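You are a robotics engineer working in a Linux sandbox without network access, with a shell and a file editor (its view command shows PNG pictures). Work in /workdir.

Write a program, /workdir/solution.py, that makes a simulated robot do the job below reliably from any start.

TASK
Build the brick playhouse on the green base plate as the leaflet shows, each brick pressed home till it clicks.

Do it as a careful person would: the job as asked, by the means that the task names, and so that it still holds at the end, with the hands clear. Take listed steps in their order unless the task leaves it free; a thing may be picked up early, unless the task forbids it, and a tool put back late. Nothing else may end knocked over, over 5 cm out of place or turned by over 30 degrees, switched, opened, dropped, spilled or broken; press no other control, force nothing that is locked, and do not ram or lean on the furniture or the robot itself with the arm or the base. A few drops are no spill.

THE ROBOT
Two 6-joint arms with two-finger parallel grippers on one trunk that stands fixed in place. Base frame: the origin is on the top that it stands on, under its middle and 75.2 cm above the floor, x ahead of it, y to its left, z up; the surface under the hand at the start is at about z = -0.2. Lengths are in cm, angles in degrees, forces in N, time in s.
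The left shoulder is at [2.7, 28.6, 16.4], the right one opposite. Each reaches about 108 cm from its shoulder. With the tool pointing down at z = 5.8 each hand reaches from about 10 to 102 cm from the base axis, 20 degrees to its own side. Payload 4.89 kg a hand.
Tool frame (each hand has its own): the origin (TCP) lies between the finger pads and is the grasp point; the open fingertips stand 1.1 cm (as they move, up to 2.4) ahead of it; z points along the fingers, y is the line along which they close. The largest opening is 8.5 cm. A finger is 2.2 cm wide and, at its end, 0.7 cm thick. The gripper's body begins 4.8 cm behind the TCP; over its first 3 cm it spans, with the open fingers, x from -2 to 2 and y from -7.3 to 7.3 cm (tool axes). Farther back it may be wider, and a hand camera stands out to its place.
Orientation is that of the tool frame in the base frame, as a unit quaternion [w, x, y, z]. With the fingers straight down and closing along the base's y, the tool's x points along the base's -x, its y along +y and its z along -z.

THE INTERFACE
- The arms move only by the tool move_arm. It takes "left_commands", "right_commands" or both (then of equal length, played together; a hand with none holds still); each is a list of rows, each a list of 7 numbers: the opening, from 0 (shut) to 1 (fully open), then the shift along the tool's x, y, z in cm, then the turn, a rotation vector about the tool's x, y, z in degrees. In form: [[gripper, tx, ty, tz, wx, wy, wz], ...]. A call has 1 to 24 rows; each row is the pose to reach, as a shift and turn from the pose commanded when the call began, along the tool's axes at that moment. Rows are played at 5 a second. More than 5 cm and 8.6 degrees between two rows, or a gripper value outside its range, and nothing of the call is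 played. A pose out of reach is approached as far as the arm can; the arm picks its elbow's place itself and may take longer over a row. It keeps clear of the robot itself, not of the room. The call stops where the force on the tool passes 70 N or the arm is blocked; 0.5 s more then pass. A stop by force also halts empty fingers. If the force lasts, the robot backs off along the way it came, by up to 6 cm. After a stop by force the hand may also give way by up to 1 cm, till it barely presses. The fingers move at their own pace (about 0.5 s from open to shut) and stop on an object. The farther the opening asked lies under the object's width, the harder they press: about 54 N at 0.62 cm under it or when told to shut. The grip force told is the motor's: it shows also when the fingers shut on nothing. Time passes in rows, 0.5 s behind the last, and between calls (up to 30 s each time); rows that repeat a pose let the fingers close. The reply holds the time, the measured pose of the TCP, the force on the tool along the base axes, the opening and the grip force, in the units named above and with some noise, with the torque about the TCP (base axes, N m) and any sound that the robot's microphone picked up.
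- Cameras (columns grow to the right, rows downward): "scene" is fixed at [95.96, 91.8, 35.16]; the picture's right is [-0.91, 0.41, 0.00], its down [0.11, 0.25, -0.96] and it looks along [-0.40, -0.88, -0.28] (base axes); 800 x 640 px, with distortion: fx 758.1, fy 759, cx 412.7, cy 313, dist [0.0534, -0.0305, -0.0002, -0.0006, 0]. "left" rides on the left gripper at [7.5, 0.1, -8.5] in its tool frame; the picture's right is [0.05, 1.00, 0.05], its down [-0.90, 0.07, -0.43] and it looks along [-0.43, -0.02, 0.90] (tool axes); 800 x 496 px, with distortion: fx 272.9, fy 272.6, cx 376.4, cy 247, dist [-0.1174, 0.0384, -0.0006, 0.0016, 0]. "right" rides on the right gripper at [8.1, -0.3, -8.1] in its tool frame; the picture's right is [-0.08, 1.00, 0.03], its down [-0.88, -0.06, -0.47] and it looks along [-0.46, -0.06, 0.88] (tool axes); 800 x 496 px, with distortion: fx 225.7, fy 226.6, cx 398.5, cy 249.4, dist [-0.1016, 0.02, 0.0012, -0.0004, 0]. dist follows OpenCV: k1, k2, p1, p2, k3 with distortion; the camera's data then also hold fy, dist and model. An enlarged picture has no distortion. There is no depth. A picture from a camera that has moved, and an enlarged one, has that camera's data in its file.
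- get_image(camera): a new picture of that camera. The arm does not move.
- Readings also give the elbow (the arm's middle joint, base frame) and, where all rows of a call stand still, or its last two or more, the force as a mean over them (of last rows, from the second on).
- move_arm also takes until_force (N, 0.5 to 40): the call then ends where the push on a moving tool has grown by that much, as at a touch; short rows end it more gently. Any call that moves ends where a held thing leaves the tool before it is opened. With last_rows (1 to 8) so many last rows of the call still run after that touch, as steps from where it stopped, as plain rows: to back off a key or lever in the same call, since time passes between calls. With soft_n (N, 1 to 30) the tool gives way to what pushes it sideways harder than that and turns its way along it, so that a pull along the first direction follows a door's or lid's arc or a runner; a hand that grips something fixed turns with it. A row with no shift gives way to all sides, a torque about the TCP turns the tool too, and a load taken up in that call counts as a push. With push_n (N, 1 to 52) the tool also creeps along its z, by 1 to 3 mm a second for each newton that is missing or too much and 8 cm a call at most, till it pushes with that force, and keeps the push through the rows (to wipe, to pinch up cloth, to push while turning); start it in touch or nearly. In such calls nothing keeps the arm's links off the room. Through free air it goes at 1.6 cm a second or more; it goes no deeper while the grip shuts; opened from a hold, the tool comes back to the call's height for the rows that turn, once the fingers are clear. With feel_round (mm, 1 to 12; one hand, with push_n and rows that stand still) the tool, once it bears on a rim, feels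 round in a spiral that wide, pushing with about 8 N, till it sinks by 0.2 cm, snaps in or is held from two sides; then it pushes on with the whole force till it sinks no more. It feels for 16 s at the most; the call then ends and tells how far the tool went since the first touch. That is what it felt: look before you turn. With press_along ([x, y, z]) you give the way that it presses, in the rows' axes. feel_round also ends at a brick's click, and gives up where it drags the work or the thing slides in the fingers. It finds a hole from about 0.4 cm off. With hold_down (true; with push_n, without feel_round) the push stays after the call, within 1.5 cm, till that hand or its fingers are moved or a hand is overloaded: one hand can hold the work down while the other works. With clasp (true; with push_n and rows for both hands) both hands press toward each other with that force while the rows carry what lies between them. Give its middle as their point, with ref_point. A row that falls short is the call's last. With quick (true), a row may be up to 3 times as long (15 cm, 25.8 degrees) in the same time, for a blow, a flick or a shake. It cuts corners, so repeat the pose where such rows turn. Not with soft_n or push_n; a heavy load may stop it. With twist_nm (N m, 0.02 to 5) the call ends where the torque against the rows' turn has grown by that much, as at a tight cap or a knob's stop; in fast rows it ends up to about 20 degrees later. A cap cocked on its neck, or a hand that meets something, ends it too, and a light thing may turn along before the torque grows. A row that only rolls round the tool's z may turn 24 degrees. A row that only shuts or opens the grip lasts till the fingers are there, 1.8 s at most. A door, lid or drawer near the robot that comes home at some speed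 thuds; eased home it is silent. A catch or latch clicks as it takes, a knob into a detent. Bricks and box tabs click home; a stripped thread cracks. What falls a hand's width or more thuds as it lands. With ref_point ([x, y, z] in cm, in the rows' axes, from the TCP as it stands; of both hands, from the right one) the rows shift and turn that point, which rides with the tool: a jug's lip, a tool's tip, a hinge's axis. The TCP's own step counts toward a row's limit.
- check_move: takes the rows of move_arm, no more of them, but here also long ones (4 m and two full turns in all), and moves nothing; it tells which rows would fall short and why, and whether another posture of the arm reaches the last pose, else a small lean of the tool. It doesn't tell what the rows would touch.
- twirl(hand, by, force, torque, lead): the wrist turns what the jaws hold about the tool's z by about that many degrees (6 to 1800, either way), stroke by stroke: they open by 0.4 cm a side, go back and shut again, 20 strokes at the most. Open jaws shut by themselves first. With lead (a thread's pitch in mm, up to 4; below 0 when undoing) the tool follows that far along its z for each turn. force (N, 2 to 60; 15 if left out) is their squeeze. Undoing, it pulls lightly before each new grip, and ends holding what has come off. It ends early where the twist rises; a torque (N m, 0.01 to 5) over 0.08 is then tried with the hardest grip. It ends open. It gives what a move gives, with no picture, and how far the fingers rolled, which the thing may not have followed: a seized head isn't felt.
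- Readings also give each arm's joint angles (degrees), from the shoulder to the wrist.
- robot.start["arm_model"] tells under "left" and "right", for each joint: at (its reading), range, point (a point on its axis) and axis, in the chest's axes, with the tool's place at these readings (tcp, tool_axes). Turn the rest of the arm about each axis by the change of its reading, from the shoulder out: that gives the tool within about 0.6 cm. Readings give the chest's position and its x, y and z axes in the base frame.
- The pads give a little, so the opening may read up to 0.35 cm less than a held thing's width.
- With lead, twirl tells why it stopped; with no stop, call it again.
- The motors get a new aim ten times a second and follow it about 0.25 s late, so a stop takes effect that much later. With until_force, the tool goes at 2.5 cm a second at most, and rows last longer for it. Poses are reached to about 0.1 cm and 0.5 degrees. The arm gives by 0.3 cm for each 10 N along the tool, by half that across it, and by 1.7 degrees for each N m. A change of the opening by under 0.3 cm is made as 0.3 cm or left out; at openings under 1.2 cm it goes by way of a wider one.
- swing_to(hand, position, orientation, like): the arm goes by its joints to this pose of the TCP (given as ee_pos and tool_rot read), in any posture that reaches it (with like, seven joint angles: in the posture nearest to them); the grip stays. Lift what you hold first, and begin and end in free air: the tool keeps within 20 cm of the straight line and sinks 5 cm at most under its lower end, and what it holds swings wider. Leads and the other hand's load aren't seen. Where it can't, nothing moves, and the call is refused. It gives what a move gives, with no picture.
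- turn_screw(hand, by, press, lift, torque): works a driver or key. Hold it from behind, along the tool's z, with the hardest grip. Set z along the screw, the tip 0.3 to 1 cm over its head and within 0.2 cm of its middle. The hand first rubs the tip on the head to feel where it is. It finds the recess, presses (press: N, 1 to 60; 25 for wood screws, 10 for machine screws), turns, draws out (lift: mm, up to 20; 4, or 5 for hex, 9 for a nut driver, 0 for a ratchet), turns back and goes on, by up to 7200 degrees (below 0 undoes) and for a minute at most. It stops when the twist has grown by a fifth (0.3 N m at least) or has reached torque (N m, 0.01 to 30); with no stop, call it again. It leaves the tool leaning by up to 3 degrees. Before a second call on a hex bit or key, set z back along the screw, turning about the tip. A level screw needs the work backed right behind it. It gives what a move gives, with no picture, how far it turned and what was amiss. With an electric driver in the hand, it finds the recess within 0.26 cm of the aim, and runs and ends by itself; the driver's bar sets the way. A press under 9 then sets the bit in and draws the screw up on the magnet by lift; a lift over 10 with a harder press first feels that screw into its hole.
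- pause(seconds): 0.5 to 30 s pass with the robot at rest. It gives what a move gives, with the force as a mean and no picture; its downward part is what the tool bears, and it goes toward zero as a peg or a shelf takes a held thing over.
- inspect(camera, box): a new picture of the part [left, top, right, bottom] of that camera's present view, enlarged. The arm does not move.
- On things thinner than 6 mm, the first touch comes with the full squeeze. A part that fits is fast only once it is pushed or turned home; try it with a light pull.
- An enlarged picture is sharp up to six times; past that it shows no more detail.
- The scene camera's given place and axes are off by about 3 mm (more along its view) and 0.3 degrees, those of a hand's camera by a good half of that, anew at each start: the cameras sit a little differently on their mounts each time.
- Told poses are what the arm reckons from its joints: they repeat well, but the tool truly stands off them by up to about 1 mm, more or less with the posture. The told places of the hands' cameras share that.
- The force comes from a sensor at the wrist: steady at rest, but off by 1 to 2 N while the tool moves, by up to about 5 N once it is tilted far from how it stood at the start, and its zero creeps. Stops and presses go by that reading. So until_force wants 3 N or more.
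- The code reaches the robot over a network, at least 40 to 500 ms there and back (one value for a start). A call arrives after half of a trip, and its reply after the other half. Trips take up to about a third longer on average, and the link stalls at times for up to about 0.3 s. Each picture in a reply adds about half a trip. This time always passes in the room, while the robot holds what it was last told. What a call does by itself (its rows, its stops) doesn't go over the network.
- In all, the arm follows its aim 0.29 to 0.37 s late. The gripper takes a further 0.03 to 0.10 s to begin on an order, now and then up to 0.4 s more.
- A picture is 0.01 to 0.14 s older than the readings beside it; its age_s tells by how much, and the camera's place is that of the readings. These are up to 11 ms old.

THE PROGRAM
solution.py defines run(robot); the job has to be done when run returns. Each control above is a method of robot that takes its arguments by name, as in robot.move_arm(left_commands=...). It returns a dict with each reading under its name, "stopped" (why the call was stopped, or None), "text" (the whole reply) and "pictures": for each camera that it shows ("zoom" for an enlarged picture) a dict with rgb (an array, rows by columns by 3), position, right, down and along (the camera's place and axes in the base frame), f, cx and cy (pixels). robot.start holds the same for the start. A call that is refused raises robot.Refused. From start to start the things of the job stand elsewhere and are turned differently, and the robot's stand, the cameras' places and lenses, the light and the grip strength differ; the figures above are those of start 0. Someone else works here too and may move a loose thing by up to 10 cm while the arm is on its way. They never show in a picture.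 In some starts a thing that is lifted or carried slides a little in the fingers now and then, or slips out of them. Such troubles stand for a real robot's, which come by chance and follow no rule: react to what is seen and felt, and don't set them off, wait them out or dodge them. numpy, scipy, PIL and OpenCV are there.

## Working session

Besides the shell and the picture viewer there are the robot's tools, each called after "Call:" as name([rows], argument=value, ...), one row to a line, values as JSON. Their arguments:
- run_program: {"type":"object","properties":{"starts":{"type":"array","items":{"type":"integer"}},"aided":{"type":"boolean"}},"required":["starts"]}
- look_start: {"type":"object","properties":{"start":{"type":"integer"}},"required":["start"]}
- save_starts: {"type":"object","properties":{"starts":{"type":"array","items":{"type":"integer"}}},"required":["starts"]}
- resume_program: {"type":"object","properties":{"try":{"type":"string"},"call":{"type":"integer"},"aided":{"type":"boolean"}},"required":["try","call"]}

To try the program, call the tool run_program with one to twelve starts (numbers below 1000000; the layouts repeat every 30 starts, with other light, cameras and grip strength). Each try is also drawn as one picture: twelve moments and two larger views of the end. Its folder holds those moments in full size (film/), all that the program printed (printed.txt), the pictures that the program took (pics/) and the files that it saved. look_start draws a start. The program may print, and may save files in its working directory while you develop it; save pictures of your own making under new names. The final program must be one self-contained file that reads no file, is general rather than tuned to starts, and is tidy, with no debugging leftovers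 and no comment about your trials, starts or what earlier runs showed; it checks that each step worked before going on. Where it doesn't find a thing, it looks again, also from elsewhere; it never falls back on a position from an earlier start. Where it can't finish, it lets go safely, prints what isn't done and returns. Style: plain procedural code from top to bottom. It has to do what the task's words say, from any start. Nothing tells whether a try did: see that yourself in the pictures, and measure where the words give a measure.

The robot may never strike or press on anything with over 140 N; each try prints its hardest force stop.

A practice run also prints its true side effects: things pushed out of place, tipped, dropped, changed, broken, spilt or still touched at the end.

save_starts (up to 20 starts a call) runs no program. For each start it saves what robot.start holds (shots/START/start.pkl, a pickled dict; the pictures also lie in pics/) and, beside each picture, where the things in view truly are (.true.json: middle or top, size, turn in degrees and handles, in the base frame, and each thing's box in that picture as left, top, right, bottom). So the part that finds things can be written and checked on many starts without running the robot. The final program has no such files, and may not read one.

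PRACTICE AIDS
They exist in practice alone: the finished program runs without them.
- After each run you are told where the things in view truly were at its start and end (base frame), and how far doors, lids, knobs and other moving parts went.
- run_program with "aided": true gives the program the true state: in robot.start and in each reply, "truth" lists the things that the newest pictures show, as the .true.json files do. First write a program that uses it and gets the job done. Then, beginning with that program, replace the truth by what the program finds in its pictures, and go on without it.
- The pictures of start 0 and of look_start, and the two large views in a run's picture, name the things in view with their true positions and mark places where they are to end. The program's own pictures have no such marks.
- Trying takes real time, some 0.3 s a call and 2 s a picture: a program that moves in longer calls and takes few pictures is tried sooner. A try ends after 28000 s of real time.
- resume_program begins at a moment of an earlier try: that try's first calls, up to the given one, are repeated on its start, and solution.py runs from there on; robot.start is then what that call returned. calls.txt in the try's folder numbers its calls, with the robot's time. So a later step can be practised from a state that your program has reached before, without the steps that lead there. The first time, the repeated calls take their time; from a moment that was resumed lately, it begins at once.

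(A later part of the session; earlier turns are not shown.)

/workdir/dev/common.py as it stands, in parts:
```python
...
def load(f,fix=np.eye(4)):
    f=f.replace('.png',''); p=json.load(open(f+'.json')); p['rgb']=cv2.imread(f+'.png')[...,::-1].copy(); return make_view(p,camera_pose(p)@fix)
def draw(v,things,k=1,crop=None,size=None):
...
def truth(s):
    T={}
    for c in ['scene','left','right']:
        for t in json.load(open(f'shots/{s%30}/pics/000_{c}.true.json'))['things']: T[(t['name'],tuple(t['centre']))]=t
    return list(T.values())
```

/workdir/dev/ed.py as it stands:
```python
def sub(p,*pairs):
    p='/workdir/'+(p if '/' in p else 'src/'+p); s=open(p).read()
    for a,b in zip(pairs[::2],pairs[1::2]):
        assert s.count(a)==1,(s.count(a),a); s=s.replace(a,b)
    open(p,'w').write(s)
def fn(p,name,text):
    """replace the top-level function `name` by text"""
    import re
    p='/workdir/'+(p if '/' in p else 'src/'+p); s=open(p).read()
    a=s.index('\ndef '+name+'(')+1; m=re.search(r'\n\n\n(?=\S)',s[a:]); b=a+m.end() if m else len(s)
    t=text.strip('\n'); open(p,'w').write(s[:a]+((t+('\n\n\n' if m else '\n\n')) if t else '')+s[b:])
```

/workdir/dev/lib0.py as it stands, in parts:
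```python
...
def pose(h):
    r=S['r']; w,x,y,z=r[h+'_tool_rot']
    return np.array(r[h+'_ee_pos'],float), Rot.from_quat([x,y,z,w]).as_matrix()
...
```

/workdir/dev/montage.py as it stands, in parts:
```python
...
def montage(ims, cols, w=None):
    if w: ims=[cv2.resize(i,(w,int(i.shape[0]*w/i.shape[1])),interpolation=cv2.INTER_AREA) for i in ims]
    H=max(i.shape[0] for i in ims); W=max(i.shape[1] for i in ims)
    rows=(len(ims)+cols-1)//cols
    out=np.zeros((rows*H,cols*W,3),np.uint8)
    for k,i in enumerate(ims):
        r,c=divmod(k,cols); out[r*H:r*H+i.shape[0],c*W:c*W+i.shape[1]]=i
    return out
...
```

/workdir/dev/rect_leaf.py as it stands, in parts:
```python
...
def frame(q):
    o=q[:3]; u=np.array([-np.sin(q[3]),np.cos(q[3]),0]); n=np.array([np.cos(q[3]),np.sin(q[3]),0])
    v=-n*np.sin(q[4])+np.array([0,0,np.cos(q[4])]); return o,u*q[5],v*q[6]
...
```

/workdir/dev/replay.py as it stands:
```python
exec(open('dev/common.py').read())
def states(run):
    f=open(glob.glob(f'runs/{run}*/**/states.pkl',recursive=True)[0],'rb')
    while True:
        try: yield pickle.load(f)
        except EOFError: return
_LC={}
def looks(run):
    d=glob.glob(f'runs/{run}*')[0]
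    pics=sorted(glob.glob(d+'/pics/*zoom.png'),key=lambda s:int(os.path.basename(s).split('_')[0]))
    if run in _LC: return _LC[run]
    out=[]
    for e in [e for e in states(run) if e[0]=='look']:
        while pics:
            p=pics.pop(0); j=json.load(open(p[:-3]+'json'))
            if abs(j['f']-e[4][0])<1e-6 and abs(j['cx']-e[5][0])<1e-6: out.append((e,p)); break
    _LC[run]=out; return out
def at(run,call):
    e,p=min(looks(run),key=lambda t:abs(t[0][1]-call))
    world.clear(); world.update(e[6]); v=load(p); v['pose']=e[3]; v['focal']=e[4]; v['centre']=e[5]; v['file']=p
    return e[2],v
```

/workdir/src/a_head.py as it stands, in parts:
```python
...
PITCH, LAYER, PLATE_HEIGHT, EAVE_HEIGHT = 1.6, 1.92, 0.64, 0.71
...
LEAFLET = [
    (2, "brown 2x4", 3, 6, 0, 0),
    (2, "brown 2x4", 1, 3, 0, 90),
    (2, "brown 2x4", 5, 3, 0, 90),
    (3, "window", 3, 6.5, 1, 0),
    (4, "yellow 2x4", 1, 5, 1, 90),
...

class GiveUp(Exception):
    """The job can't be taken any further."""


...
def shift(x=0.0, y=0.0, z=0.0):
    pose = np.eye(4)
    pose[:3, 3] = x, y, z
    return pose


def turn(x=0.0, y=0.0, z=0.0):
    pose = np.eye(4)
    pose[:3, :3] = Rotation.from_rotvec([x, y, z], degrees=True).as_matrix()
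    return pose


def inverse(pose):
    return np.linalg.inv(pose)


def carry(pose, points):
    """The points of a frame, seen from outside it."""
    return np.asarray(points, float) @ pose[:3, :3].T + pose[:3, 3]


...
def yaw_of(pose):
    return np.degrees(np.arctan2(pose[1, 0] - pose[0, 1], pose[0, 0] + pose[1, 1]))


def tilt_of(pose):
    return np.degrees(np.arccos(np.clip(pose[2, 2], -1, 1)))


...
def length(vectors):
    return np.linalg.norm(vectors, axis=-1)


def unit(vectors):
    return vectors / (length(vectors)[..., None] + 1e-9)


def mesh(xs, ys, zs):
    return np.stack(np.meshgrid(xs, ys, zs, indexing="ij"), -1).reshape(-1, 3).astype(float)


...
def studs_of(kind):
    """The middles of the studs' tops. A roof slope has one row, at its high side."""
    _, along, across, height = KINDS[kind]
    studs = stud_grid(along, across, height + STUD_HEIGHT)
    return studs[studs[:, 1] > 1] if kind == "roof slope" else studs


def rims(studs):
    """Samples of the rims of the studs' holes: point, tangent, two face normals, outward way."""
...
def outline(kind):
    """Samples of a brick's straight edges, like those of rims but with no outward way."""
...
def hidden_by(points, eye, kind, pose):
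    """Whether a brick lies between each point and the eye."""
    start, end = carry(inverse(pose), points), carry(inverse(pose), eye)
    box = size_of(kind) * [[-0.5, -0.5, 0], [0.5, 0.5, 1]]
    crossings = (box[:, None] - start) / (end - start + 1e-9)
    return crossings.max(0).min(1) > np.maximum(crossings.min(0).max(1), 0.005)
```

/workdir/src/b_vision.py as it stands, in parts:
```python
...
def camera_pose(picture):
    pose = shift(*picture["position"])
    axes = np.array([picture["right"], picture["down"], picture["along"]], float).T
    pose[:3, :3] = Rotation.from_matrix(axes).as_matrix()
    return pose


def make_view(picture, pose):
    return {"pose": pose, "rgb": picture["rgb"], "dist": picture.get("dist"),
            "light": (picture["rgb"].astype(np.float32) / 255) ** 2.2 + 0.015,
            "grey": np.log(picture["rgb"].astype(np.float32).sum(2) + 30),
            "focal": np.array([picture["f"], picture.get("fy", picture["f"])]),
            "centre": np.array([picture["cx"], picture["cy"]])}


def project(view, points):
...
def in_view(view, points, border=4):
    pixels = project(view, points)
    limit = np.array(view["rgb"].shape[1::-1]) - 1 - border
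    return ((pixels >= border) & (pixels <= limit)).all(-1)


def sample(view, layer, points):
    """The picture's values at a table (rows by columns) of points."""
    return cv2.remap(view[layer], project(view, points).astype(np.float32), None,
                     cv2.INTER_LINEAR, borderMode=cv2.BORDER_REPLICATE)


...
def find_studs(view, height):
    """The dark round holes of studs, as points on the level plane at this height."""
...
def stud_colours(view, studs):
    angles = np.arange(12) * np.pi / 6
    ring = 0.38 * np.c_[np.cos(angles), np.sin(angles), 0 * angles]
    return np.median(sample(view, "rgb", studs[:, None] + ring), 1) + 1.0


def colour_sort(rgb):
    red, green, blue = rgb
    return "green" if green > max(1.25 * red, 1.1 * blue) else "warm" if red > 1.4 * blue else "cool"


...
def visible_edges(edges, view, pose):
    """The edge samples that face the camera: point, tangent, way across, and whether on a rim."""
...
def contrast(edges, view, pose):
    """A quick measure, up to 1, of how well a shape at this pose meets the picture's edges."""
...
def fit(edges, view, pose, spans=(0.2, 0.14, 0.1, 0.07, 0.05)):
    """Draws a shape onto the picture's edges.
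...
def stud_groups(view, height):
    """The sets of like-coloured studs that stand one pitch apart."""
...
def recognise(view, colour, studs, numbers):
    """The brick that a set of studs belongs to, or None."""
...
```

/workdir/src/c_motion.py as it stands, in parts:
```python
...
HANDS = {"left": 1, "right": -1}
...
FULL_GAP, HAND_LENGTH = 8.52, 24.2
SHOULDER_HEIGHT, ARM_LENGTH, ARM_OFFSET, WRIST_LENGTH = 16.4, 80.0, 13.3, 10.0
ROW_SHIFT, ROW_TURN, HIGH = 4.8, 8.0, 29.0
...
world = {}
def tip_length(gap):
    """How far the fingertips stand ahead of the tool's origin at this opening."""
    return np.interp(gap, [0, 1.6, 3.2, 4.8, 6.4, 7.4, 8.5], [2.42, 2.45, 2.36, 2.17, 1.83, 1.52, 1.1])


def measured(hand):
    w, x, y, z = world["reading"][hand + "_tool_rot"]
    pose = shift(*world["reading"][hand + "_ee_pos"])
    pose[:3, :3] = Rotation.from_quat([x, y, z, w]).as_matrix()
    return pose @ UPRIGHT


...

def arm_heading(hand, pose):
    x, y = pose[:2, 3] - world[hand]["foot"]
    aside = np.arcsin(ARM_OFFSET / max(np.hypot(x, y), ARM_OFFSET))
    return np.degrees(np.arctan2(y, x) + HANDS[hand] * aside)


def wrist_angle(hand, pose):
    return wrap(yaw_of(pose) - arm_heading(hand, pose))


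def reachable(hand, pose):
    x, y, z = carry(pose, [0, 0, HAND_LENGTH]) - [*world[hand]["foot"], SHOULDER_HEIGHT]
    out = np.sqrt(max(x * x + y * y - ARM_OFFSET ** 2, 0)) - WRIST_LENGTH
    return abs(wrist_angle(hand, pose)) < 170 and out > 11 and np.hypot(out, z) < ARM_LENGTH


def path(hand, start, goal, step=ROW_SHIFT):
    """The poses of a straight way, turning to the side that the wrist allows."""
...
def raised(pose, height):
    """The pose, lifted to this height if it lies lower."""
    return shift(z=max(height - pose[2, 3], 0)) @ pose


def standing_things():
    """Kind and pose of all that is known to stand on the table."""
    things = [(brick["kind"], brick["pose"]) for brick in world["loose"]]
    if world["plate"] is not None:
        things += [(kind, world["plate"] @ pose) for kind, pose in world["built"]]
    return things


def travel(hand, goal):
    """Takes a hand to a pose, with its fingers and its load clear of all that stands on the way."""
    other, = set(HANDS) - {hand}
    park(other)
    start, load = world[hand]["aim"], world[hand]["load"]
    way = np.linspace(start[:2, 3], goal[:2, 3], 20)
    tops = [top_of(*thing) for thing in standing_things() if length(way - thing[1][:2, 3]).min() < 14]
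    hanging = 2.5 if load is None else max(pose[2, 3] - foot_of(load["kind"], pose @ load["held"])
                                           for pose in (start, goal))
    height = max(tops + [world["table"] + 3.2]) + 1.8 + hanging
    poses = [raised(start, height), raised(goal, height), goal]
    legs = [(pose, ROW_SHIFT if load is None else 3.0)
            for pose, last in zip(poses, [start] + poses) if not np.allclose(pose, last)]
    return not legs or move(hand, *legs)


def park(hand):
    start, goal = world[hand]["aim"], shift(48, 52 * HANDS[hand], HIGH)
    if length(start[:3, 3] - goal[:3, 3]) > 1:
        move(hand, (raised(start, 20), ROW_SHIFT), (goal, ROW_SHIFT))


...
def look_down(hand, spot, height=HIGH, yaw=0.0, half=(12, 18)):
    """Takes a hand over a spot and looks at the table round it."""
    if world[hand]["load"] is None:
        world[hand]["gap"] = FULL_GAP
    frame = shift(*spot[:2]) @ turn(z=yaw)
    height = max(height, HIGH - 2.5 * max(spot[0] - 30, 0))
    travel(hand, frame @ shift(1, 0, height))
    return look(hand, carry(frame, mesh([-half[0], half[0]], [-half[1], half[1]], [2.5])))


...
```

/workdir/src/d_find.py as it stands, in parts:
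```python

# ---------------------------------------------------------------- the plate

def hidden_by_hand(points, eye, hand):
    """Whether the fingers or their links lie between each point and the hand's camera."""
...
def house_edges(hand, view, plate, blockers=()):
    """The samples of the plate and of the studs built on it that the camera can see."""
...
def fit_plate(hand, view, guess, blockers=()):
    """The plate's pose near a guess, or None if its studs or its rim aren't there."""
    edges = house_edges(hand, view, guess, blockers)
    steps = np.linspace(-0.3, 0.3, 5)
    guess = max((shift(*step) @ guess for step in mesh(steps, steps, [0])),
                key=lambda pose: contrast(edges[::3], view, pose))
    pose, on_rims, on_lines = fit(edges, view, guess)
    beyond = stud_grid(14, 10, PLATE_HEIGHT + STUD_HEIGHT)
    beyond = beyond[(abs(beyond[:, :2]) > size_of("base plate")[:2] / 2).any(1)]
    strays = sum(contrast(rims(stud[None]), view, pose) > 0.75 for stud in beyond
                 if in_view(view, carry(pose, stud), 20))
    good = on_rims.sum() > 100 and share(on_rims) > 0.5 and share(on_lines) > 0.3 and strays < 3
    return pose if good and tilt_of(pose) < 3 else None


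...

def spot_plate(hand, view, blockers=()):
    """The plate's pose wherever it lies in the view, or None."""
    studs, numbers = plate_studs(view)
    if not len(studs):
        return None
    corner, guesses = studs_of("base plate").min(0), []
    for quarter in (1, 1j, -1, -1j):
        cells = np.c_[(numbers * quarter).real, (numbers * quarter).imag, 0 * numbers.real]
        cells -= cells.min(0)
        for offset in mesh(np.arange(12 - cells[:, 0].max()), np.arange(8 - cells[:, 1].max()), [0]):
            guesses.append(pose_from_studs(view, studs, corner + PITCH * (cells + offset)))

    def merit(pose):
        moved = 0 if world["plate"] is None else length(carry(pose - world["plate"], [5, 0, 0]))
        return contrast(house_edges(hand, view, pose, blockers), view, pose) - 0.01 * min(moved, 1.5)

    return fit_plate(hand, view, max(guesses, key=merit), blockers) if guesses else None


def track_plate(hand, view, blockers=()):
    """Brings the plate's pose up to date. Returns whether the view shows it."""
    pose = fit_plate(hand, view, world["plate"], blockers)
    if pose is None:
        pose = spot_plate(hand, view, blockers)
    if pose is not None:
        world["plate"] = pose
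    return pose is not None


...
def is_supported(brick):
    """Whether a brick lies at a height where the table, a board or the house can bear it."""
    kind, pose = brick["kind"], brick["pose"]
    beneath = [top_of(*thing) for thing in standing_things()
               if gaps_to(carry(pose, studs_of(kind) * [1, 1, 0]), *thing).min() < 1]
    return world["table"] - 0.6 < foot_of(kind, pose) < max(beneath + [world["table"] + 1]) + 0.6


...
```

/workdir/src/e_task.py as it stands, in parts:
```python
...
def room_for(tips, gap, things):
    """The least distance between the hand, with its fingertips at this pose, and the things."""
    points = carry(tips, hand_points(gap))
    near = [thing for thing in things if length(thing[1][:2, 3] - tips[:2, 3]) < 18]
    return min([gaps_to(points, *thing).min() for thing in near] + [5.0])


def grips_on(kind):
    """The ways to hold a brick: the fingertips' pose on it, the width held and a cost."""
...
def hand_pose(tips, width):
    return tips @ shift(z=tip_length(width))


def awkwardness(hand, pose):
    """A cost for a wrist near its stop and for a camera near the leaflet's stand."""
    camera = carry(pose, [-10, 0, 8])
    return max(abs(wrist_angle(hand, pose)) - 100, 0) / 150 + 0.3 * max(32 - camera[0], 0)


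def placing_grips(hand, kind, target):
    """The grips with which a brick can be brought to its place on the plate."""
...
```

View /workdir/dev/m1.png

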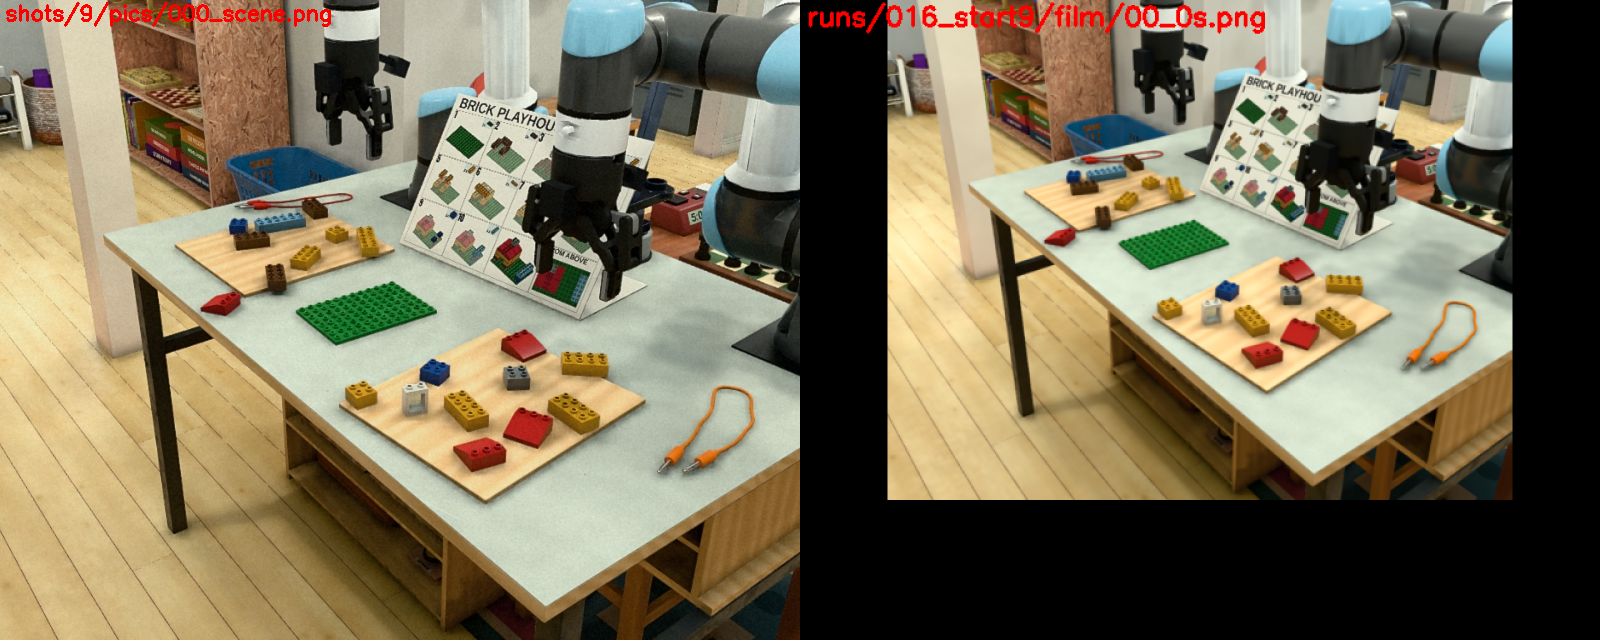

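```bash
cd /workdir && grep -c leant runs/01[456]*/log.txt; python3 - <<'EOF'
import cv2,numpy as np
ims=[cv2.resize(cv2.imread(f'/workdir/runs/016_start9/film/{f}')[20:230,250:520],None,fx=2,fy=2,interpolation=cv2.INTER_CUBIC) for f in ('00_0s.png','08_592s.png','11_907s.png')]
cv2.imwrite('/workdir/dev/m1.png',np.hstack(ims))
EOF
cat > /tmp/a.py <<'EOF'
exec(open('dev/replay.py').read())
hand,v=at('016_start9',281); r=world['reading']; print({k:r[k] for k in r if k.startswith('right')})
EOF
python3 /tmp/a.py
```

```text
runs/014_start1/log.txt:2
runs/014_start2/log.txt:0
runs/014_start4/log.txt:0
runs/015_start34/log.txt:0
runs/015_start5/log.txt:0
runs/015_start7/log.txt:0
runs/015_start8/log.txt:0
runs/016_start10/log.txt:0
runs/016_start34/log.txt:0
runs/016_start5/log.txt:0
runs/016_start7/log.txt:0
runs/016_start8/log.txt:0
runs/016_start9/log.txt:7
{'right_ee_pos': [36.17, -31.05, 7.66], 'right_tool_rot': [0.0, 0.879, 0.476, -0.005], 'right_force': [0.2, 0.7, 0.0], 'right_torque': [-0.1, 0.01, 0.01], 'right_finger_gap': 8.52, 'right_gripper_force': 0.0, 'right_joint angles': [-4.4, -13.8, 0.0, 144.8, 130.5, 90.4, 118.7], 'right_elbow': [-4.0, -40.5, 57.7], "right joints allow a turn about the tool's z of": [50.0, -290.0]}
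```

View /workdir/dev/m1.png

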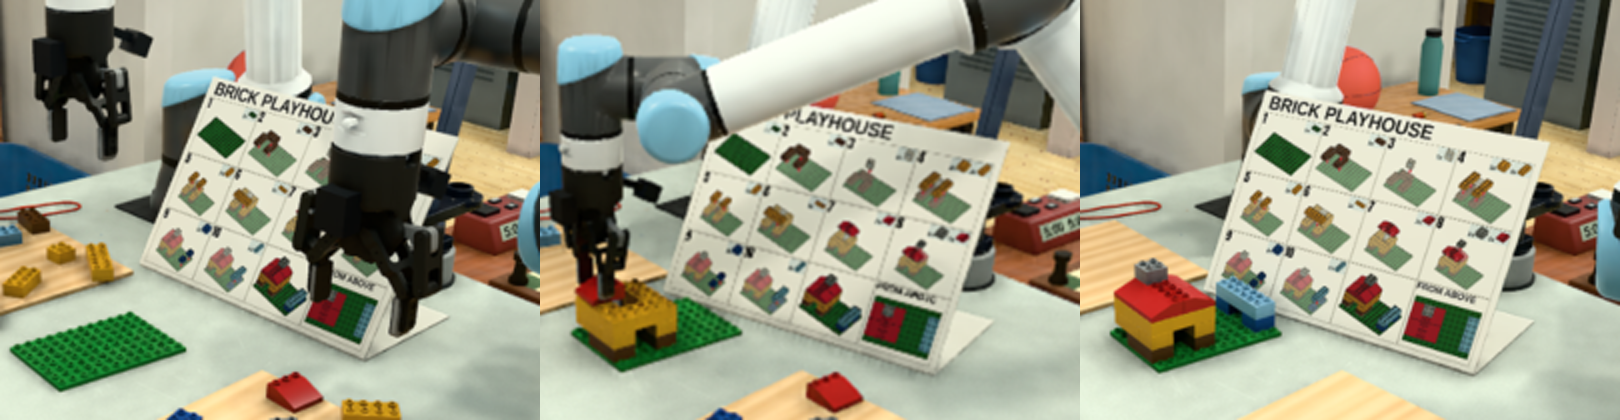

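```bash
cd /workdir; ls runs/016_start9/pics | grep scene; cat > dev/stand.py <<'EOF'
import sys,json,glob,os,cv2,numpy as np
np.set_printoptions(suppress=True,precision=1,linewidth=200)
A=cv2.imread('dev/leafA.png'); H,W=A.shape[:2]; sift=cv2.SIFT_create(); refs=[]
for sx,sh in ((.2,0),(.14,0),(.14,.06),(.14,-.06),(.11,.03),(.11,-.03)):
    a=cv2.resize(A,None,fx=sx,fy=.2,interpolation=cv2.INTER_AREA); M=np.array([[1,sh*5,130],[0,1,0.]]); a=cv2.warpAffine(a,M,(a.shape[1]+260,a.shape[0]))
    k,d=sift.detectAndCompute(cv2.GaussianBlur(a,(0,0),1),None); p=np.array([q.pt for q in k]); p[:,0]-=130+sh*5*p[:,1]; refs.append((p/[sx,.2]/70,d))
def stand(f):
    from scipy.optimize import least_squares
    p=json.load(open(f[:-3]+'json')); k,d=sift.detectAndCompute(cv2.resize(cv2.imread(f),None,fx=2.5,fy=2.5,interpolation=cv2.INTER_CUBIC),None); P=[];Q=[]
    for rp,rd in refs:
        for m,n in cv2.BFMatcher().knnMatch(rd,d,2):
            if m.distance<.8*n.distance: P.append(rp[m.queryIdx]); Q.append((np.array(k[m.trainIdx].pt)+.5)/2.5-.5)
    P=np.array(P);Q=np.array(Q); Hm,ok=cv2.findHomography(P,Q,cv2.RANSAC,1.5); ok=ok.ravel()>0; P=(P[ok]-[W/140,H/70])*1.025; Q=Q[ok]
    K=np.array([[p['f'],0,p['cx']],[0,p['fy'],p['cy']],[0,0,1]]); q=cv2.undistortPoints(Q[:,None],K,np.array(p['dist']))[:,0]
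    M=np.array([p['right'],p['down'],p['along']])
    def r(v):
        c,s=np.cos(np.radians(v[2])),np.sin(np.radians(v[2])); X=np.c_[P[:,1]*.5,P[:,0],-P[:,1]*.866]@np.array([[c,s,0],[-s,c,0],[0,0,1]])+[v[0],v[1],0]
        l=(X-p['position'])@M.T; return (l[:,:2]/l[:,2:]-q).ravel()
    return least_squares(r,[28,0,0]).x
if __name__=='__main__':
  for pat in sys.argv[1:]:
    for d in sorted(glob.glob(f'runs/{pat}_*'),key=lambda s:int(s.split('start')[1])):
        fs=sorted(glob.glob(d+'/pics/*scene.png'),key=lambda s:int(os.path.basename(s).split('_')[0]))
        if len(fs)>1: a,b=stand(fs[0]),stand(fs[-1]); print(d[5:],a,'moved',b-a)
EOF
python3 dev/stand.py 014 015 016; grep leant runs/014_start1/log.txt | sed -E 's/ +/ /g' | cut -c1-200
```

```text
000_scene.json
000_scene.png
592_scene.json
592_scene.png
014_start1 [31.1  9.9 11.4] moved [  4.3   0.8 -11.7]
014_start2 [28.2 -1.7  9.4] moved [0.6 0.2 1.2]
014_start4 [30.3 -3.   8.5] moved [1.1 0.3 2.9]
015_start5 [28.2  0.5 -2.9] moved [ 1.9 -0.7 -4.8]
015_start7 [33.7  4.4 -4.1] moved [ 1.6 -0.4 -3.8]
015_start8 [28.4  7.7 -1.6] moved [  4.4  -1.2 -12.5]
015_start34 [27.5 -5.2  9.6] moved [1.2 0.2 3.4]
016_start5 [28.2  0.5 -2.9] moved [ 1.9 -0.7 -4.8]
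016_start7 [33.7  4.4 -4.1] moved [ 1.6 -0.4 -3.8]
016_start8 [28.4  7.7 -1.6] moved [  4.5  -1.1 -12.5]
016_start9 [27.3 -9.5  3.2] moved [ 4.2  5.4 10.7]
016_start10 [30.6 -9.3  3.7] moved [1.1 0.5 3.1]
016_start34 [27.5 -5.2  9.6] moved [1.7 0.3 4.8]
[172] move l [63.79 50.21 5.51]y47.6t[-0. -0.1] F [0.2, 0.1, 0.7] T [-0.06, 0.0, -0.01] gap 4.12 the left upper arm leant on something, up to 7 N
[173] move l 4 [63.84 50.25 3.53]y47.6t[0. 0.] F [-0.2, -0.2, 0.7] T [-0.05, -0.05, 0.01] gap 4.12 the left upper arm leant on something, up to 9 N
```

```bash
cd /workdir && cat > dev/t10.py <<'EOF'
exec(open('dev/replay.py').read())
from stand import stand
import re
for h,sg in HANDS.items(): world[h]={'foot':np.array([6,42.*sg])}
def board(v): return carry(shift(v[0],v[1])@turn(z=v[2])@turn(y=-30),mesh([0],np.linspace(-21,21,43),np.linspace(0,30.8,16)))
def upper(h,pose):
    w=shift(*carry(pose,[0,0,24.2])); hd=arm_heading(h,w); F=shift(*world[h]['foot'],16.4)@turn(z=hd)
    a=(inverse(F)@pose)[:3,2]; b=unit(np.array([a[2],0,-a[0]])); p=carry(inverse(F),w[:3,3])-10*b; d=np.hypot(p[0],p[2])
    el=np.arctan2(p[2],p[0])+np.arccos(np.clip((42.5**2+d*d-39.2**2)/(2*42.5*d),-1,1))
    return carry(F,np.linspace(0,25,11)[:,None]*[np.cos(el),0,np.sin(el)]+[0,-13.8*HANDS[h],0])
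def clear(h,pose,B): return (length(upper(h,pose)[:,None]-B).min(1)-np.r_[6,[5]*10]).min()
if __name__=='__main__':
  for d in sorted(glob.glob('runs/01[46]*')):
    fs=sorted(glob.glob(d+'/pics/*scene.png'),key=lambda s:int(os.path.basename(s).split('_')[0])); a,b=stand(fs[0]),stand(fs[-1])
    P=[(h,e[-1][h]['aim']) for e in states(d[5:]) for h in HANDS]+[({'l':'left','r':'right'}[m[0]],shift(*map(float,m[1].split()))) for m in re.findall(r'move (.) \d \[([^\]]*)\]',open(d+'/log.txt').read())]
    print(d[5:],*[f"{h}: start {min(clear(h,p,board(a)) for g,p in P if g==h):.1f} end {min((round(clear(h,p,board(b)),1),p[:3,3].round().tolist()) for g,p in P if g==h)}".replace('np.float64','') for h in HANDS])
  S={s:stand(f'shots/{s}/pics/000_scene.png') for s in range(40)}; pickle.dump(S,open('dev/stands.pkl','wb'))
  print([ (S[s+30]-S[s]).round(1).tolist() for s in range(10)])
  for s in range(30):
    B=board(S[s]); c=sorted((round(clear('left' if t['centre'][1]>0 else 'right',shift(*t['centre'][:2],3.7),B),1),t['centre'][:2]) for t in truth(s))
    print(s,S[s].round(),'worst',float(c[0][0]),c[0][1],'n',sum(x[0]<0 for x in c),end=' | ' if s%2==0 else '\n')
EOF
python3 dev/t10.py
```

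```text
014_start1 left: start -3.3 end ((-0.8), [64.0, 50.0, 4.0]) right: start 8.3 end ((10.7), [64.0, 4.0, 5.0])
014_start2 left: start 5.5 end ((5.8), [36.0, 44.0, 29.0]) right: start -0.1 end ((0.2), [71.0, -40.0, 4.0])
014_start4 left: start 1.7 end ((2.2), [59.0, -16.0, 3.0]) right: start 1.0 end ((2.7), [72.0, -44.0, 29.0])
016_start10 left: start 10.4 end ((10.8), [69.0, 1.0, 29.0]) right: start -3.7 end ((-2.0), [79.0, -41.0, 20.0])
016_start34 left: start 3.3 end ((4.3), [65.0, -18.0, 4.0]) right: start -2.6 end ((-0.6), [65.0, -48.0, 5.0])
016_start5 left: start 0.8 end ((2.7), [66.0, 31.0, 4.0]) right: start 1.6 end ((2.3), [63.0, -1.0, 4.0])
016_start7 left: start 1.2 end ((3.3), [75.0, 47.0, 29.0]) right: start 7.7 end ((8.4), [58.0, 4.0, 6.0])
016_start8 left: start -3.9 end ((1.8), [61.0, 53.0, 3.0]) right: start 7.0 end ((9.3), [53.0, 12.0, 3.0])
016_start9 left: start 7.4 end ((5.9), [55.0, -16.0, 5.0]) right: start -4.7 end ((2.4), [51.0, -53.0, 4.0])
[[3.0, 3.6, -1.4], [0.8, -0.3, 0.6], [-0.1, -0.3, 0.2], [-0.6, 3.1, -3.6], [-2.8, -2.3, 1.1], [-3.4, 1.7, -1.3], [1.1, 1.4, 0.7], [-3.6, 1.7, -1.6], [1.5, -2.7, 3.7], [0.5, 0.5, -0.5]]
0 [28. -0.  4.] worst 0.2 [68.3, -14.1] n 0 | 1 [31. 10. 11.] worst -3.3 [58.3, 35.9] n 5
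2 [28. -2.  9.] worst -0.1 [71.6, -39.7] n 1 | 3 [30. -0. 11.] worst 1.1 [72.0, -20.6] n 0
4 [30. -3.  8.] worst 0.4 [65.0, -48.4] n 0 | 5 [28.  0. -3.] worst 1.4 [65.8, 30.6] n 0
6 [29.  2. -7.] worst -0.5 [70.7, 28.5] n 1 | 7 [34.  4. -4.] worst 1.5 [59.3, 51.9] n 0
8 [28.  8. -2.] worst -3.7 [59.9, 45.6] n 6 | 9 [ 27. -10.   3.] worst -4.4 [68.8, -28.3] n 6
10 [31. -9.  4.] worst -4.5 [74.1, -42.6] n 3 | 11 [31.  4.  0.] worst -0.7 [68.4, 40.3] n 1
12 [28.  5. -2.] worst -1.6 [49.2, 44.0] n 4 | 13 [28.  1.  4.] worst 1.6 [65.0, 24.3] n 0
14 [28.  3. -2.] worst -0.5 [69.4, 36.2] n 3 | 15 [27.  1.  8.] worst 2.0 [66.5, -22.7] n 0
16 [ 29.   1. -13.] worst 0.4 [71.9, 31.2] n 0 | 17 [30. -8.  2.] worst -3.6 [63.3, -46.4] n 6
18 [29.  6.  2.] worst -1.8 [66.4, 36.6] n 7 | 19 [34. 10. -7.] worst -2.0 [76.2, 46.3] n 2
20 [ 28.   2. -11.] worst -0.2 [69.7, 39.1] n 1 | 21 [31. -4. -9.] worst 0.8 [64.3, -28.3] n 0
22 [ 31.   7. -13.] worst -0.8 [71.7, 39.0] n 2 | 23 [30.  4. -4.] worst -0.3 [64.9, 41.1] n 1
24 [30. -8.  3.] worst -4.6 [72.6, -43.7] n 4 | 25 [31. 11. -4.] worst -3.2 [50.6, 53.8] n 5
26 [27.  2. -8.] worst -0.3 [64.8, 38.3] n 1 | 27 [31.  4. -3.] worst 0.8 [57.4, 49.8] n 0
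28 [30. -1. -2.] worst 2.8 [63.1, -34.1] n 0 | 29 [25.  1. -7.] worst -0.9 [65.1, 16.3] n 1
```

```bash
cd /workdir
cat > /tmp/a.py <<'EOF'
exec(open('dev/replay.py').read())
def tgt(k):
    _,kind,c,r,l,s=LEAFLET[k-1]; return kind,shift((c-6)*PITCH,(r-4)*PITCH,PLATE_HEIGHT+l*LAYER)@turn(z=s)
hand,v=at('016_start7',430); kind,T=tgt(15); b=[b for b in world['loose'] if b['kind']==kind][0]
for g in placing_grips('right',kind,T):
    tips=b['pose']@g['tips']; p=hand_pose(tips,g['width']); print(g['tips'][:3,3],yaw_of(g['tips']),reachable('right',p),wrist_angle('right',p),carry(p,[0,0,24.2]),room_for(tips,g['width']+.5,[t for t in standing_things() if t[1] is not b['pose']]))
print([ (yaw_of(g['tips']).round(), wrist_angle('right',world['plate']@T@g['tips']).round()) for g in grips_on(kind) if g['by studs']])
hand,v=at('016_start34',321); kind,T=tgt(12); ld=world[hand]['load']; g=T@inverse(ld['held']); print(room_for(g@shift(z=-tip_length(ld['width'])),ld['width'],world['built']),reachable(hand,world['plate']@g))
ims=[]
for e,p in looks('016_start10'):
    hand,v=at('016_start10',e[1]); c=np.array([74.1,-42.6,1.8])
    if e[1]<143 and in_view(v,c+mesh([-3,3],[-3,3],[0])).all():
        im=draw(v,[],crop=c+mesh([-4,4],[-4,4],[0]),size=260); ims.append(im)
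        print(e[1],v['pose'][:3,3],[(g[0],len(g[1]),g[2].real.max(),g[2].imag.max(),(lambda b:b and (b['kind'],round(b['quality'],2),b['pose'][:3,3],tilt_of(b['pose']).round(),is_supported(b)))(recognise(v,*g))) for g in stud_groups(v,world['table']+3.1) if length(g[1].mean(0)-c)<4],(length(find_studs(v,world['table']+3.1)-c)<4).sum())
cv2.imwrite('dev/m1.png',montage(ims,5))
EOF
python3 /tmp/a.py | sed 's/np.float64//g'; grep -E "^\[(321|338)\]" runs/016_start34/log.txt | cut -c1-150;  grep -E "^\[(37[1-4]|38[0-2])\]" runs/016_start7/log.txt | cut -c1-170
```

```text
[-0.8   1.6   2.09] 180.0 False -35.86880875029425 [ 27.33 -32.16  28.06] 5.0
[0.8  1.6  2.09] 180.0 False -38.05077634904103 [ 26.24 -31.04  27.74] 5.0
[((0.0), (174.0)), ((180.0), (-6.0)), ((0.0), (174.0)), ((180.0), (-6.0))]
0.48781606372339276 True
37 [ 64.11 -44.36  37.39] [] 0
52 [ 70.79 -42.46  28.52] [('warm', 4, (1.0), (1.0), ('yellow 2x2', (0.86), array([ 73.12, -43.82,   0.26]), (8.0), np.True_))] 4
118 [ 61.22 -41.43  37.48] [('cool', 3, (1.0), (1.0), ('grey 2x2', (0.83), array([ 73.28, -43.89,  -0.32]), (8.0), np.True_))] 3
133 [ 71.65 -41.14  28.3 ] [('warm', 6, (2.0), (1.0), None)] 6
[321]   find_under_hand =    q0.99 gap4.76[-0.63  0.03 -3.13]y89.9t[0.1 0.1]
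[321]   track_plate = True [ 50.26 -17.67  -0.28]y12.4t[-0.  -0.2]  
[321]   > lay_down (right, [ 57.27 -30.63   0.48]y125.6t[-0.2 -0. ])
[338]   find_under_hand =    q0.98 gap4.76[ 0.63  0.03 -3.11]y-90.2t[ 0.4 -0. ]
[338]   track_plate = True [ 62.52 -15.24  -0.24]y-168.2t[-0.   0.1]  
[338]   > lay_down (right, [ 64.5  -30.91   0.51]y-81.6t[0.2 0.1])
[373]      move r 4 [ 63.12 -30.86   4.96]y-123.3t[0.1 0.1] F [-0.6, -0.5, -0.4] T [0.08, -0.1, 0.02] gap 1.92
[374]      move r [ 63.14 -30.88   5.17]y-122.8t[ 0.1 -0.1] F [-2.3, -0.6, 6.2] T [0.14, -0.08, 0.0] gap 0.0
[382]      move r 4 [ 63.13 -30.93   4.91]y-122.8t[-0.1 -0.1] F [-0.4, -0.8, 0.7] T [0.14, -0.06, 0.01] gap 1.88
```

View /workdir/dev/m1.png

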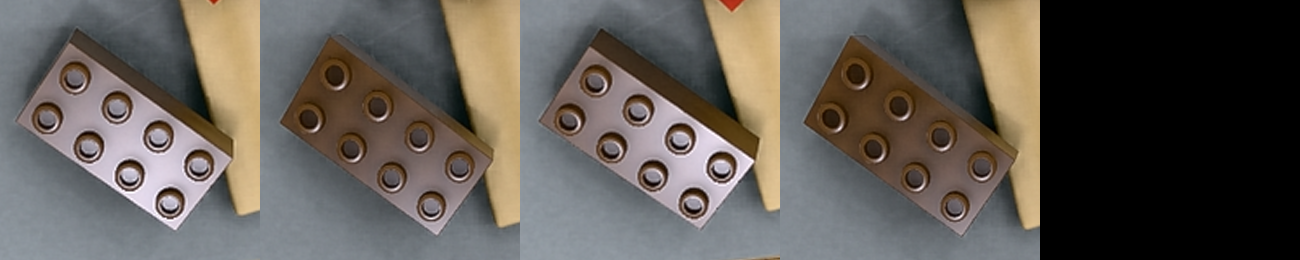

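```bash
cd /workdir && cat >> dev/replay.py <<'EOF'
def tgt(k):
    _,kind,c,r,l,s=LEAFLET[k-1]; return kind,shift((c-6)*PITCH,(r-4)*PITCH,PLATE_HEIGHT+l*LAYER)@turn(z=s)
np.set_printoptions(legacy='1.25')
EOF
cat > /tmp/a.py <<'EOF'
exec(open('dev/replay.py').read())
ims=[]
for c in (319,321):
    hand,v=at('016_start34',c); g=world['plate']; edges=house_edges(hand,v,g); pose,r,l=fit(edges,v,g); print(c,pose[:3,3],tilt_of(pose),r.sum(),len(r),l.sum(),len(l))
    im=v['rgb'][...,::-1].copy()
    for u in project(v,visible_edges(edges,v,pose)[0]): cv2.circle(im,tuple((u*16).round().astype(int)),12,(255,0,255),-1,cv2.LINE_AA,4)
    ims.append(im)
cv2.imwrite('dev/m1.png',montage(ims,2,640))
EOF
python3 /tmp/a.py
```

```text
319 [ 59.66 -15.59  -0.25] 0.3546262023388111 796 932 104 105
321 [ 59.64 -15.6   -0.25] 0.28942460711941337 775 904 103 103
```

View /workdir/dev/m1.png

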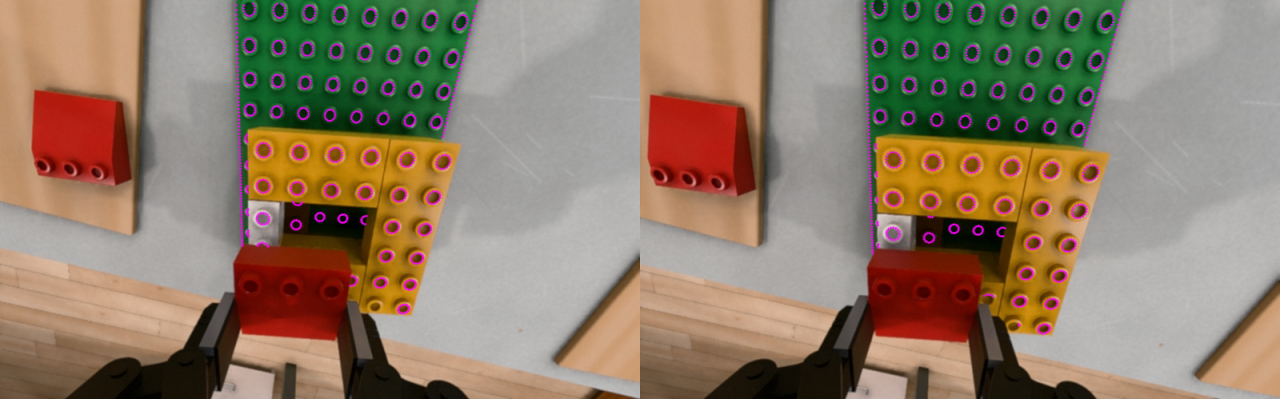

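```bash
cd /workdir && cat > /tmp/e2.py <<'EOF'
exec(open('dev/ed.py').read())
sub('a_head.py','''

class GiveUp''','''
# The leaflet's stand: its width, its length up the face and its lean, and on that face the
# front corner of the plate in each drawing, from the middle of the lower edge.
STAND_WIDTH, STAND_LENGTH, STAND_LEAN = 43.0, 31.5, 30.0
DRAWN_CORNERS = [(-13.0, 19.7), (-2.8, 19.3), (6.8, 19.2), (17.2, 19.6), (-14.0, 10.3), (-3.1, 10.3),
                 (6.7, 10.4), (17.2, 10.2), (-13.7, 1.4), (-3.7, 1.4), (8.6, 0.9)]


class GiveUp''')
fn('c_motion.py','arm_heading','''
def arm_heading(hand, pose):
    x, y = carry(pose, [0, 0, HAND_LENGTH])[:2] - world[hand]["foot"]
    aside = np.arcsin(ARM_OFFSET / max(np.hypot(x, y), ARM_OFFSET))
    return np.degrees(np.arctan2(y, x) + HANDS[hand] * aside)
''')
fn('c_motion.py','reachable','''
def wrist_points(hand, pose):
    """Points along the middle of the arm, from the gripper's body to the end of the forearm."""
    across = carry(turn(z=arm_heading(hand, pose)), [0, 1, 0])
    body, wrist = carry(pose, [[0, 0, 10], [0, 0, HAND_LENGTH]])
    behind = wrist + WRIST_LENGTH * unit(np.cross(pose[:3, 2], across))
    joints = [body, wrist, behind, behind + ARM_OFFSET * HANDS[hand] * across]
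    return np.concatenate([np.linspace(a, b, 4) for a, b in zip(joints, joints[1:])])


def gap_to_stand(points):
    local = carry(inverse(world["stand"] @ turn(y=-STAND_LEAN)), points)
    return length(local - np.clip(local, [-1, -STAND_WIDTH / 2, 0], [0, STAND_WIDTH / 2, STAND_LENGTH])).min()


def clear_of_stand(hand, pose, round_tips=1.0):
    """Whether the fingers, the gripper, its camera and the wrist keep off the leaflet's stand."""
    bulk = np.r_[carry(pose, [[0, -3, 6], [0, 3, 6], [-7.5, 0, 9]]), wrist_points(hand, pose)]
    return gap_to_stand(bulk) > 6.5 and gap_to_stand(carry(pose, [0, 0, -2])) > round_tips


def reachable(hand, pose):
    points = wrist_points(hand, pose)
    stretch = points[-1] - [*world[hand]["foot"], SHOULDER_HEIGHT]
    return (abs(wrist_angle(hand, pose)) < 170 - tilt_of(pose) / 3 and length(stretch[:2]) > 11
            and length(stretch) < ARM_LENGTH and points[3:, 2].min() > world["table"] + 11
            and clear_of_stand(hand, pose))
''')
sub('c_motion.py','''    poses = [raised(start, height), raised(goal, height), goal]
''','''    while height < HIGH + 3 and not all(clear_of_stand(hand, pose, 7)
                                        for pose in path(hand, raised(start, height), raised(goal, height))):
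        height += 2
    poses = [raised(start, height), raised(goal, height), goal]
''','shift(48, 52 * HANDS[hand], HIGH)','shift(36, 50 * HANDS[hand], HIGH)','(raised(start, 20), ROW_SHIFT), (goal','(raised(start, HIGH - 3), ROW_SHIFT), (goal',
'''    height = max(height, HIGH - 2.5 * max(spot[0] - 30, 0))
''','''    while not clear_of_stand(hand, frame @ shift(1, 0, height), 7):
        height += 2
''')
fn('d_find.py','house_edges','''
def hidden_from(hand, view, points, plate, blockers=()):
    """Whether the hand, its load, the house or one of the blockers hides each point of the plate's frame."""
    points, eye = carry(plate, points), view["pose"][:3, 3]
    hidden = hidden_by_hand(points, eye, hand)
    blockers, load = list(blockers), world[hand]["load"]
    if load is not None:
        blockers.append((load["kind"], measured(hand) @ load["held"]))
    for kind, pose in [(kind, plate @ pose) for kind, pose in world["built"][1:]] + blockers:
        hidden |= hidden_by(points, eye, kind, pose)
    return hidden


def house_edges(hand, view, plate, blockers=()):
    """The samples of the plate and of the studs built on it that the camera can see."""
    edges = np.concatenate([outline("base plate")]
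                           + [rims(carry(pose, studs_of(kind))) for kind, pose in world["built"]])
    return edges[~hidden_from(hand, view, edges[:, 0], plate, blockers)]
''')
sub('d_find.py','''    strays = sum(contrast(rims(stud[None]), view, pose) > 0.75 for stud in beyond
                 if in_view(view, carry(pose, stud), 20))
''','''    beyond = beyond[in_view(view, carry(pose, beyond), 20) & ~hidden_from(hand, view, beyond, pose, blockers)]
    strays = sum(contrast(rims(stud[None]), view, pose) > 0.75
                 and colour_sort(stud_colours(view, carry(pose, stud[None]))[0]) == "green" for stud in beyond)
''','''    if pose is None:
        pose = spot_plate(hand, view, blockers)
    if pose is not None:
        world["plate"] = pose
''','''    if pose is not None:
        world["plate"] = pose
''','"""Brings the plate\'s pose up to date. Returns whether the view shows it."""','"""Brings the plate\'s pose up to date. Returns whether the view shows it near where it was."""',
'def spot_plate(hand, view, blockers=()):','def spot_plate(hand, view):','house_edges(hand, view, pose, blockers), view, pose)','house_edges(hand, view, pose), view, pose)','key=merit), blockers)','key=merit))',
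'''
# ---------------------------------------------------------------- the plate
''','''
# ---------------------------------------------------------------- the leaflet's stand

def spot_stand(view, guess, reach):
    """The stand's pose within reach of a guess, by the dark plates drawn on it, or None."""
    sides = np.array([[0, -5.8, 1.96], [0, 1.86, 2.7]])
    inward = unit(np.cross(sides, [[1, 0, 0], [-1, 0, 0]]))
    corners = np.insert(DRAWN_CORNERS, 0, 0, axis=1)[:, None, None]
    marks = corners + sides * np.linspace(0.15, 0.9, 4)[:, None, None]
    for span, step, width in ((reach, 0.7, 0.5), (1.6, 0.2, 0.25)):
        pairs = np.stack([marks + width * inward, marks - width * inward]).reshape(-1, 3)
        steps = np.arange(-span, span, step)
        moves, trials = mesh(steps[abs(steps) < 14], steps, [0]), []
        for yaw in 3 * steps[abs(steps) < 10]:
            points = carry(guess @ turn(z=yaw) @ turn(y=-STAND_LEAN), pairs) + moves[:, None]
            dark, bright = np.split(sample(view, "grey", points), 2, axis=1)
            scores = np.tanh((bright - dark) / 0.15).mean(1)
            trials.append((scores.max(), shift(*moves[scores.argmax()]) @ guess @ turn(z=yaw)))
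        score, guess = max(trials, key=lambda trial: trial[0])
    world["score"] = score
    return guess if score > 0.45 else None


def watch_stand(reach=9, camera="scene"):
    """Brings the stand's pose up to date. Returns whether the camera shows it."""
    picture = world["robot"].get_image(camera=camera)["pictures"][camera]
    guess = shift(z=world["table"] - world["stand"][2, 3]) @ world["stand"]
    pose = spot_stand(make_view(picture, camera_pose(picture)), guess, reach)
    if pose is not None:
        world["stand"] = pose
    return pose is not None


# ---------------------------------------------------------------- the plate
''')
sub('e_task.py','0.3 * max(32 - camera[0], 0)','0.3 * max(12 - gap_to_stand(camera), 0)')
EOF
python3 /tmp/e2.py && cat > /tmp/a.py <<'EOF'
exec(open('dev/replay.py').read())
S=pickle.load(open('dev/stands.pkl','rb')); t=time.time(); out=[]
for s in range(40):
    p=spot_stand(load(f'shots/{s}/pics/000_scene'),shift(30),20)
    out.append(f"{s}:{world['score']:.2f}"+('X' if p is None else str((np.r_[p[:2,3],yaw_of(p)]-S[s]).round(1)).replace('  ',' ')))
print(*out,time.time()-t)
for d in sorted(glob.glob('runs/016*')):
    f=sorted(glob.glob(d+'/pics/*scene.png'))[-1]; p=spot_stand(load(f),shift(30),20); print(d,round(world['score'],2),p[:2,3],yaw_of(p).round(1))
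EOF
python3 /tmp/a.py
```

```text
0:0.90[ 0.7 0.7 -0.7] 1:0.75[-0.1 0.2 -0.6] 2:0.76[ 0.4 0.3 -1. ] 3:0.58[-1.1 0.6 -2. ] 4:0.72[-0.2 0.4 0.5] 5:0.75[-0.4 0.4 -1. ] 6:0.91[ 0.4 0.4 -1. ] 7:0.72[-0.2 0.2 -1.3] 8:0.74[ 0.1 0.3 -1.7] 9:0.64[-0.  0.2 0.1] 10:0.90[ 0.2 0.5 -0.7] 11:0.61[-0.1 0.6 -0.6] 12:0.63[0.4 0.7 0.8] 13:0.85[-0.1 0.1 -0.2] 14:0.79[ 0.3 -0.3 -0.8] 15:0.78[-0.1 0.2 -0.3] 16:0.82[ 0.2 0.2 -1. ] 17:0.68[-0.1 0.1 -0.9] 18:0.75[-0.4 0.2 -0.6] 19:0.70[-0.3 0.2 0.5] 20:0.77[ 0.2 0.2 -1.6] 21:0.74[-0.1 0.1 -1.1] 22:0.81[ 0.2 0.1 -0.8] 23:0.82[-0.2 0.3 -0.4] 24:0.71[-0.1 0.1 -0.6] 25:0.63[-0.2 0.3 -0.6] 26:0.90[ 0.  0.2 -0.8] 27:0.67[ 0.  0.6 -0.4] 28:0.63[-0.2 0.3 -0.9] 29:0.90[ 0.4 -0.3 -0.5] 30:0.77[-0.  0.5 -0.2] 31:0.69[-0.4 0.4 -0.6] 32:0.80[ 0.1 0.7 -0. ] 33:0.56[ 0.7 0.8 -3.5] 34:0.83[ 0.5 0.8 -0.3] 35:0.90[ 0.5 -0.2 0. ] 36:0.46[ 1.1 9.8 -1.4] 37:0.83[ 0.2 -0.2 -0.3] 38:0.55[-0.5 0.6 -0.5] 39:0.82[ 0.5 1. -0.1] 37.751166343688965
runs/016_start10 0.76 [31.9 -8.4] 6.3
runs/016_start34 0.82 [29.6 -4.2] 14.1
runs/016_start5 0.74 [29.7  0.2] -9.0
runs/016_start7 0.7 [34.9  4.5] -9.0
runs/016_start8 0.77 [33.   6.9] -14.1
runs/016_start9 0.74 [31.7 -3.5] 13.8
```

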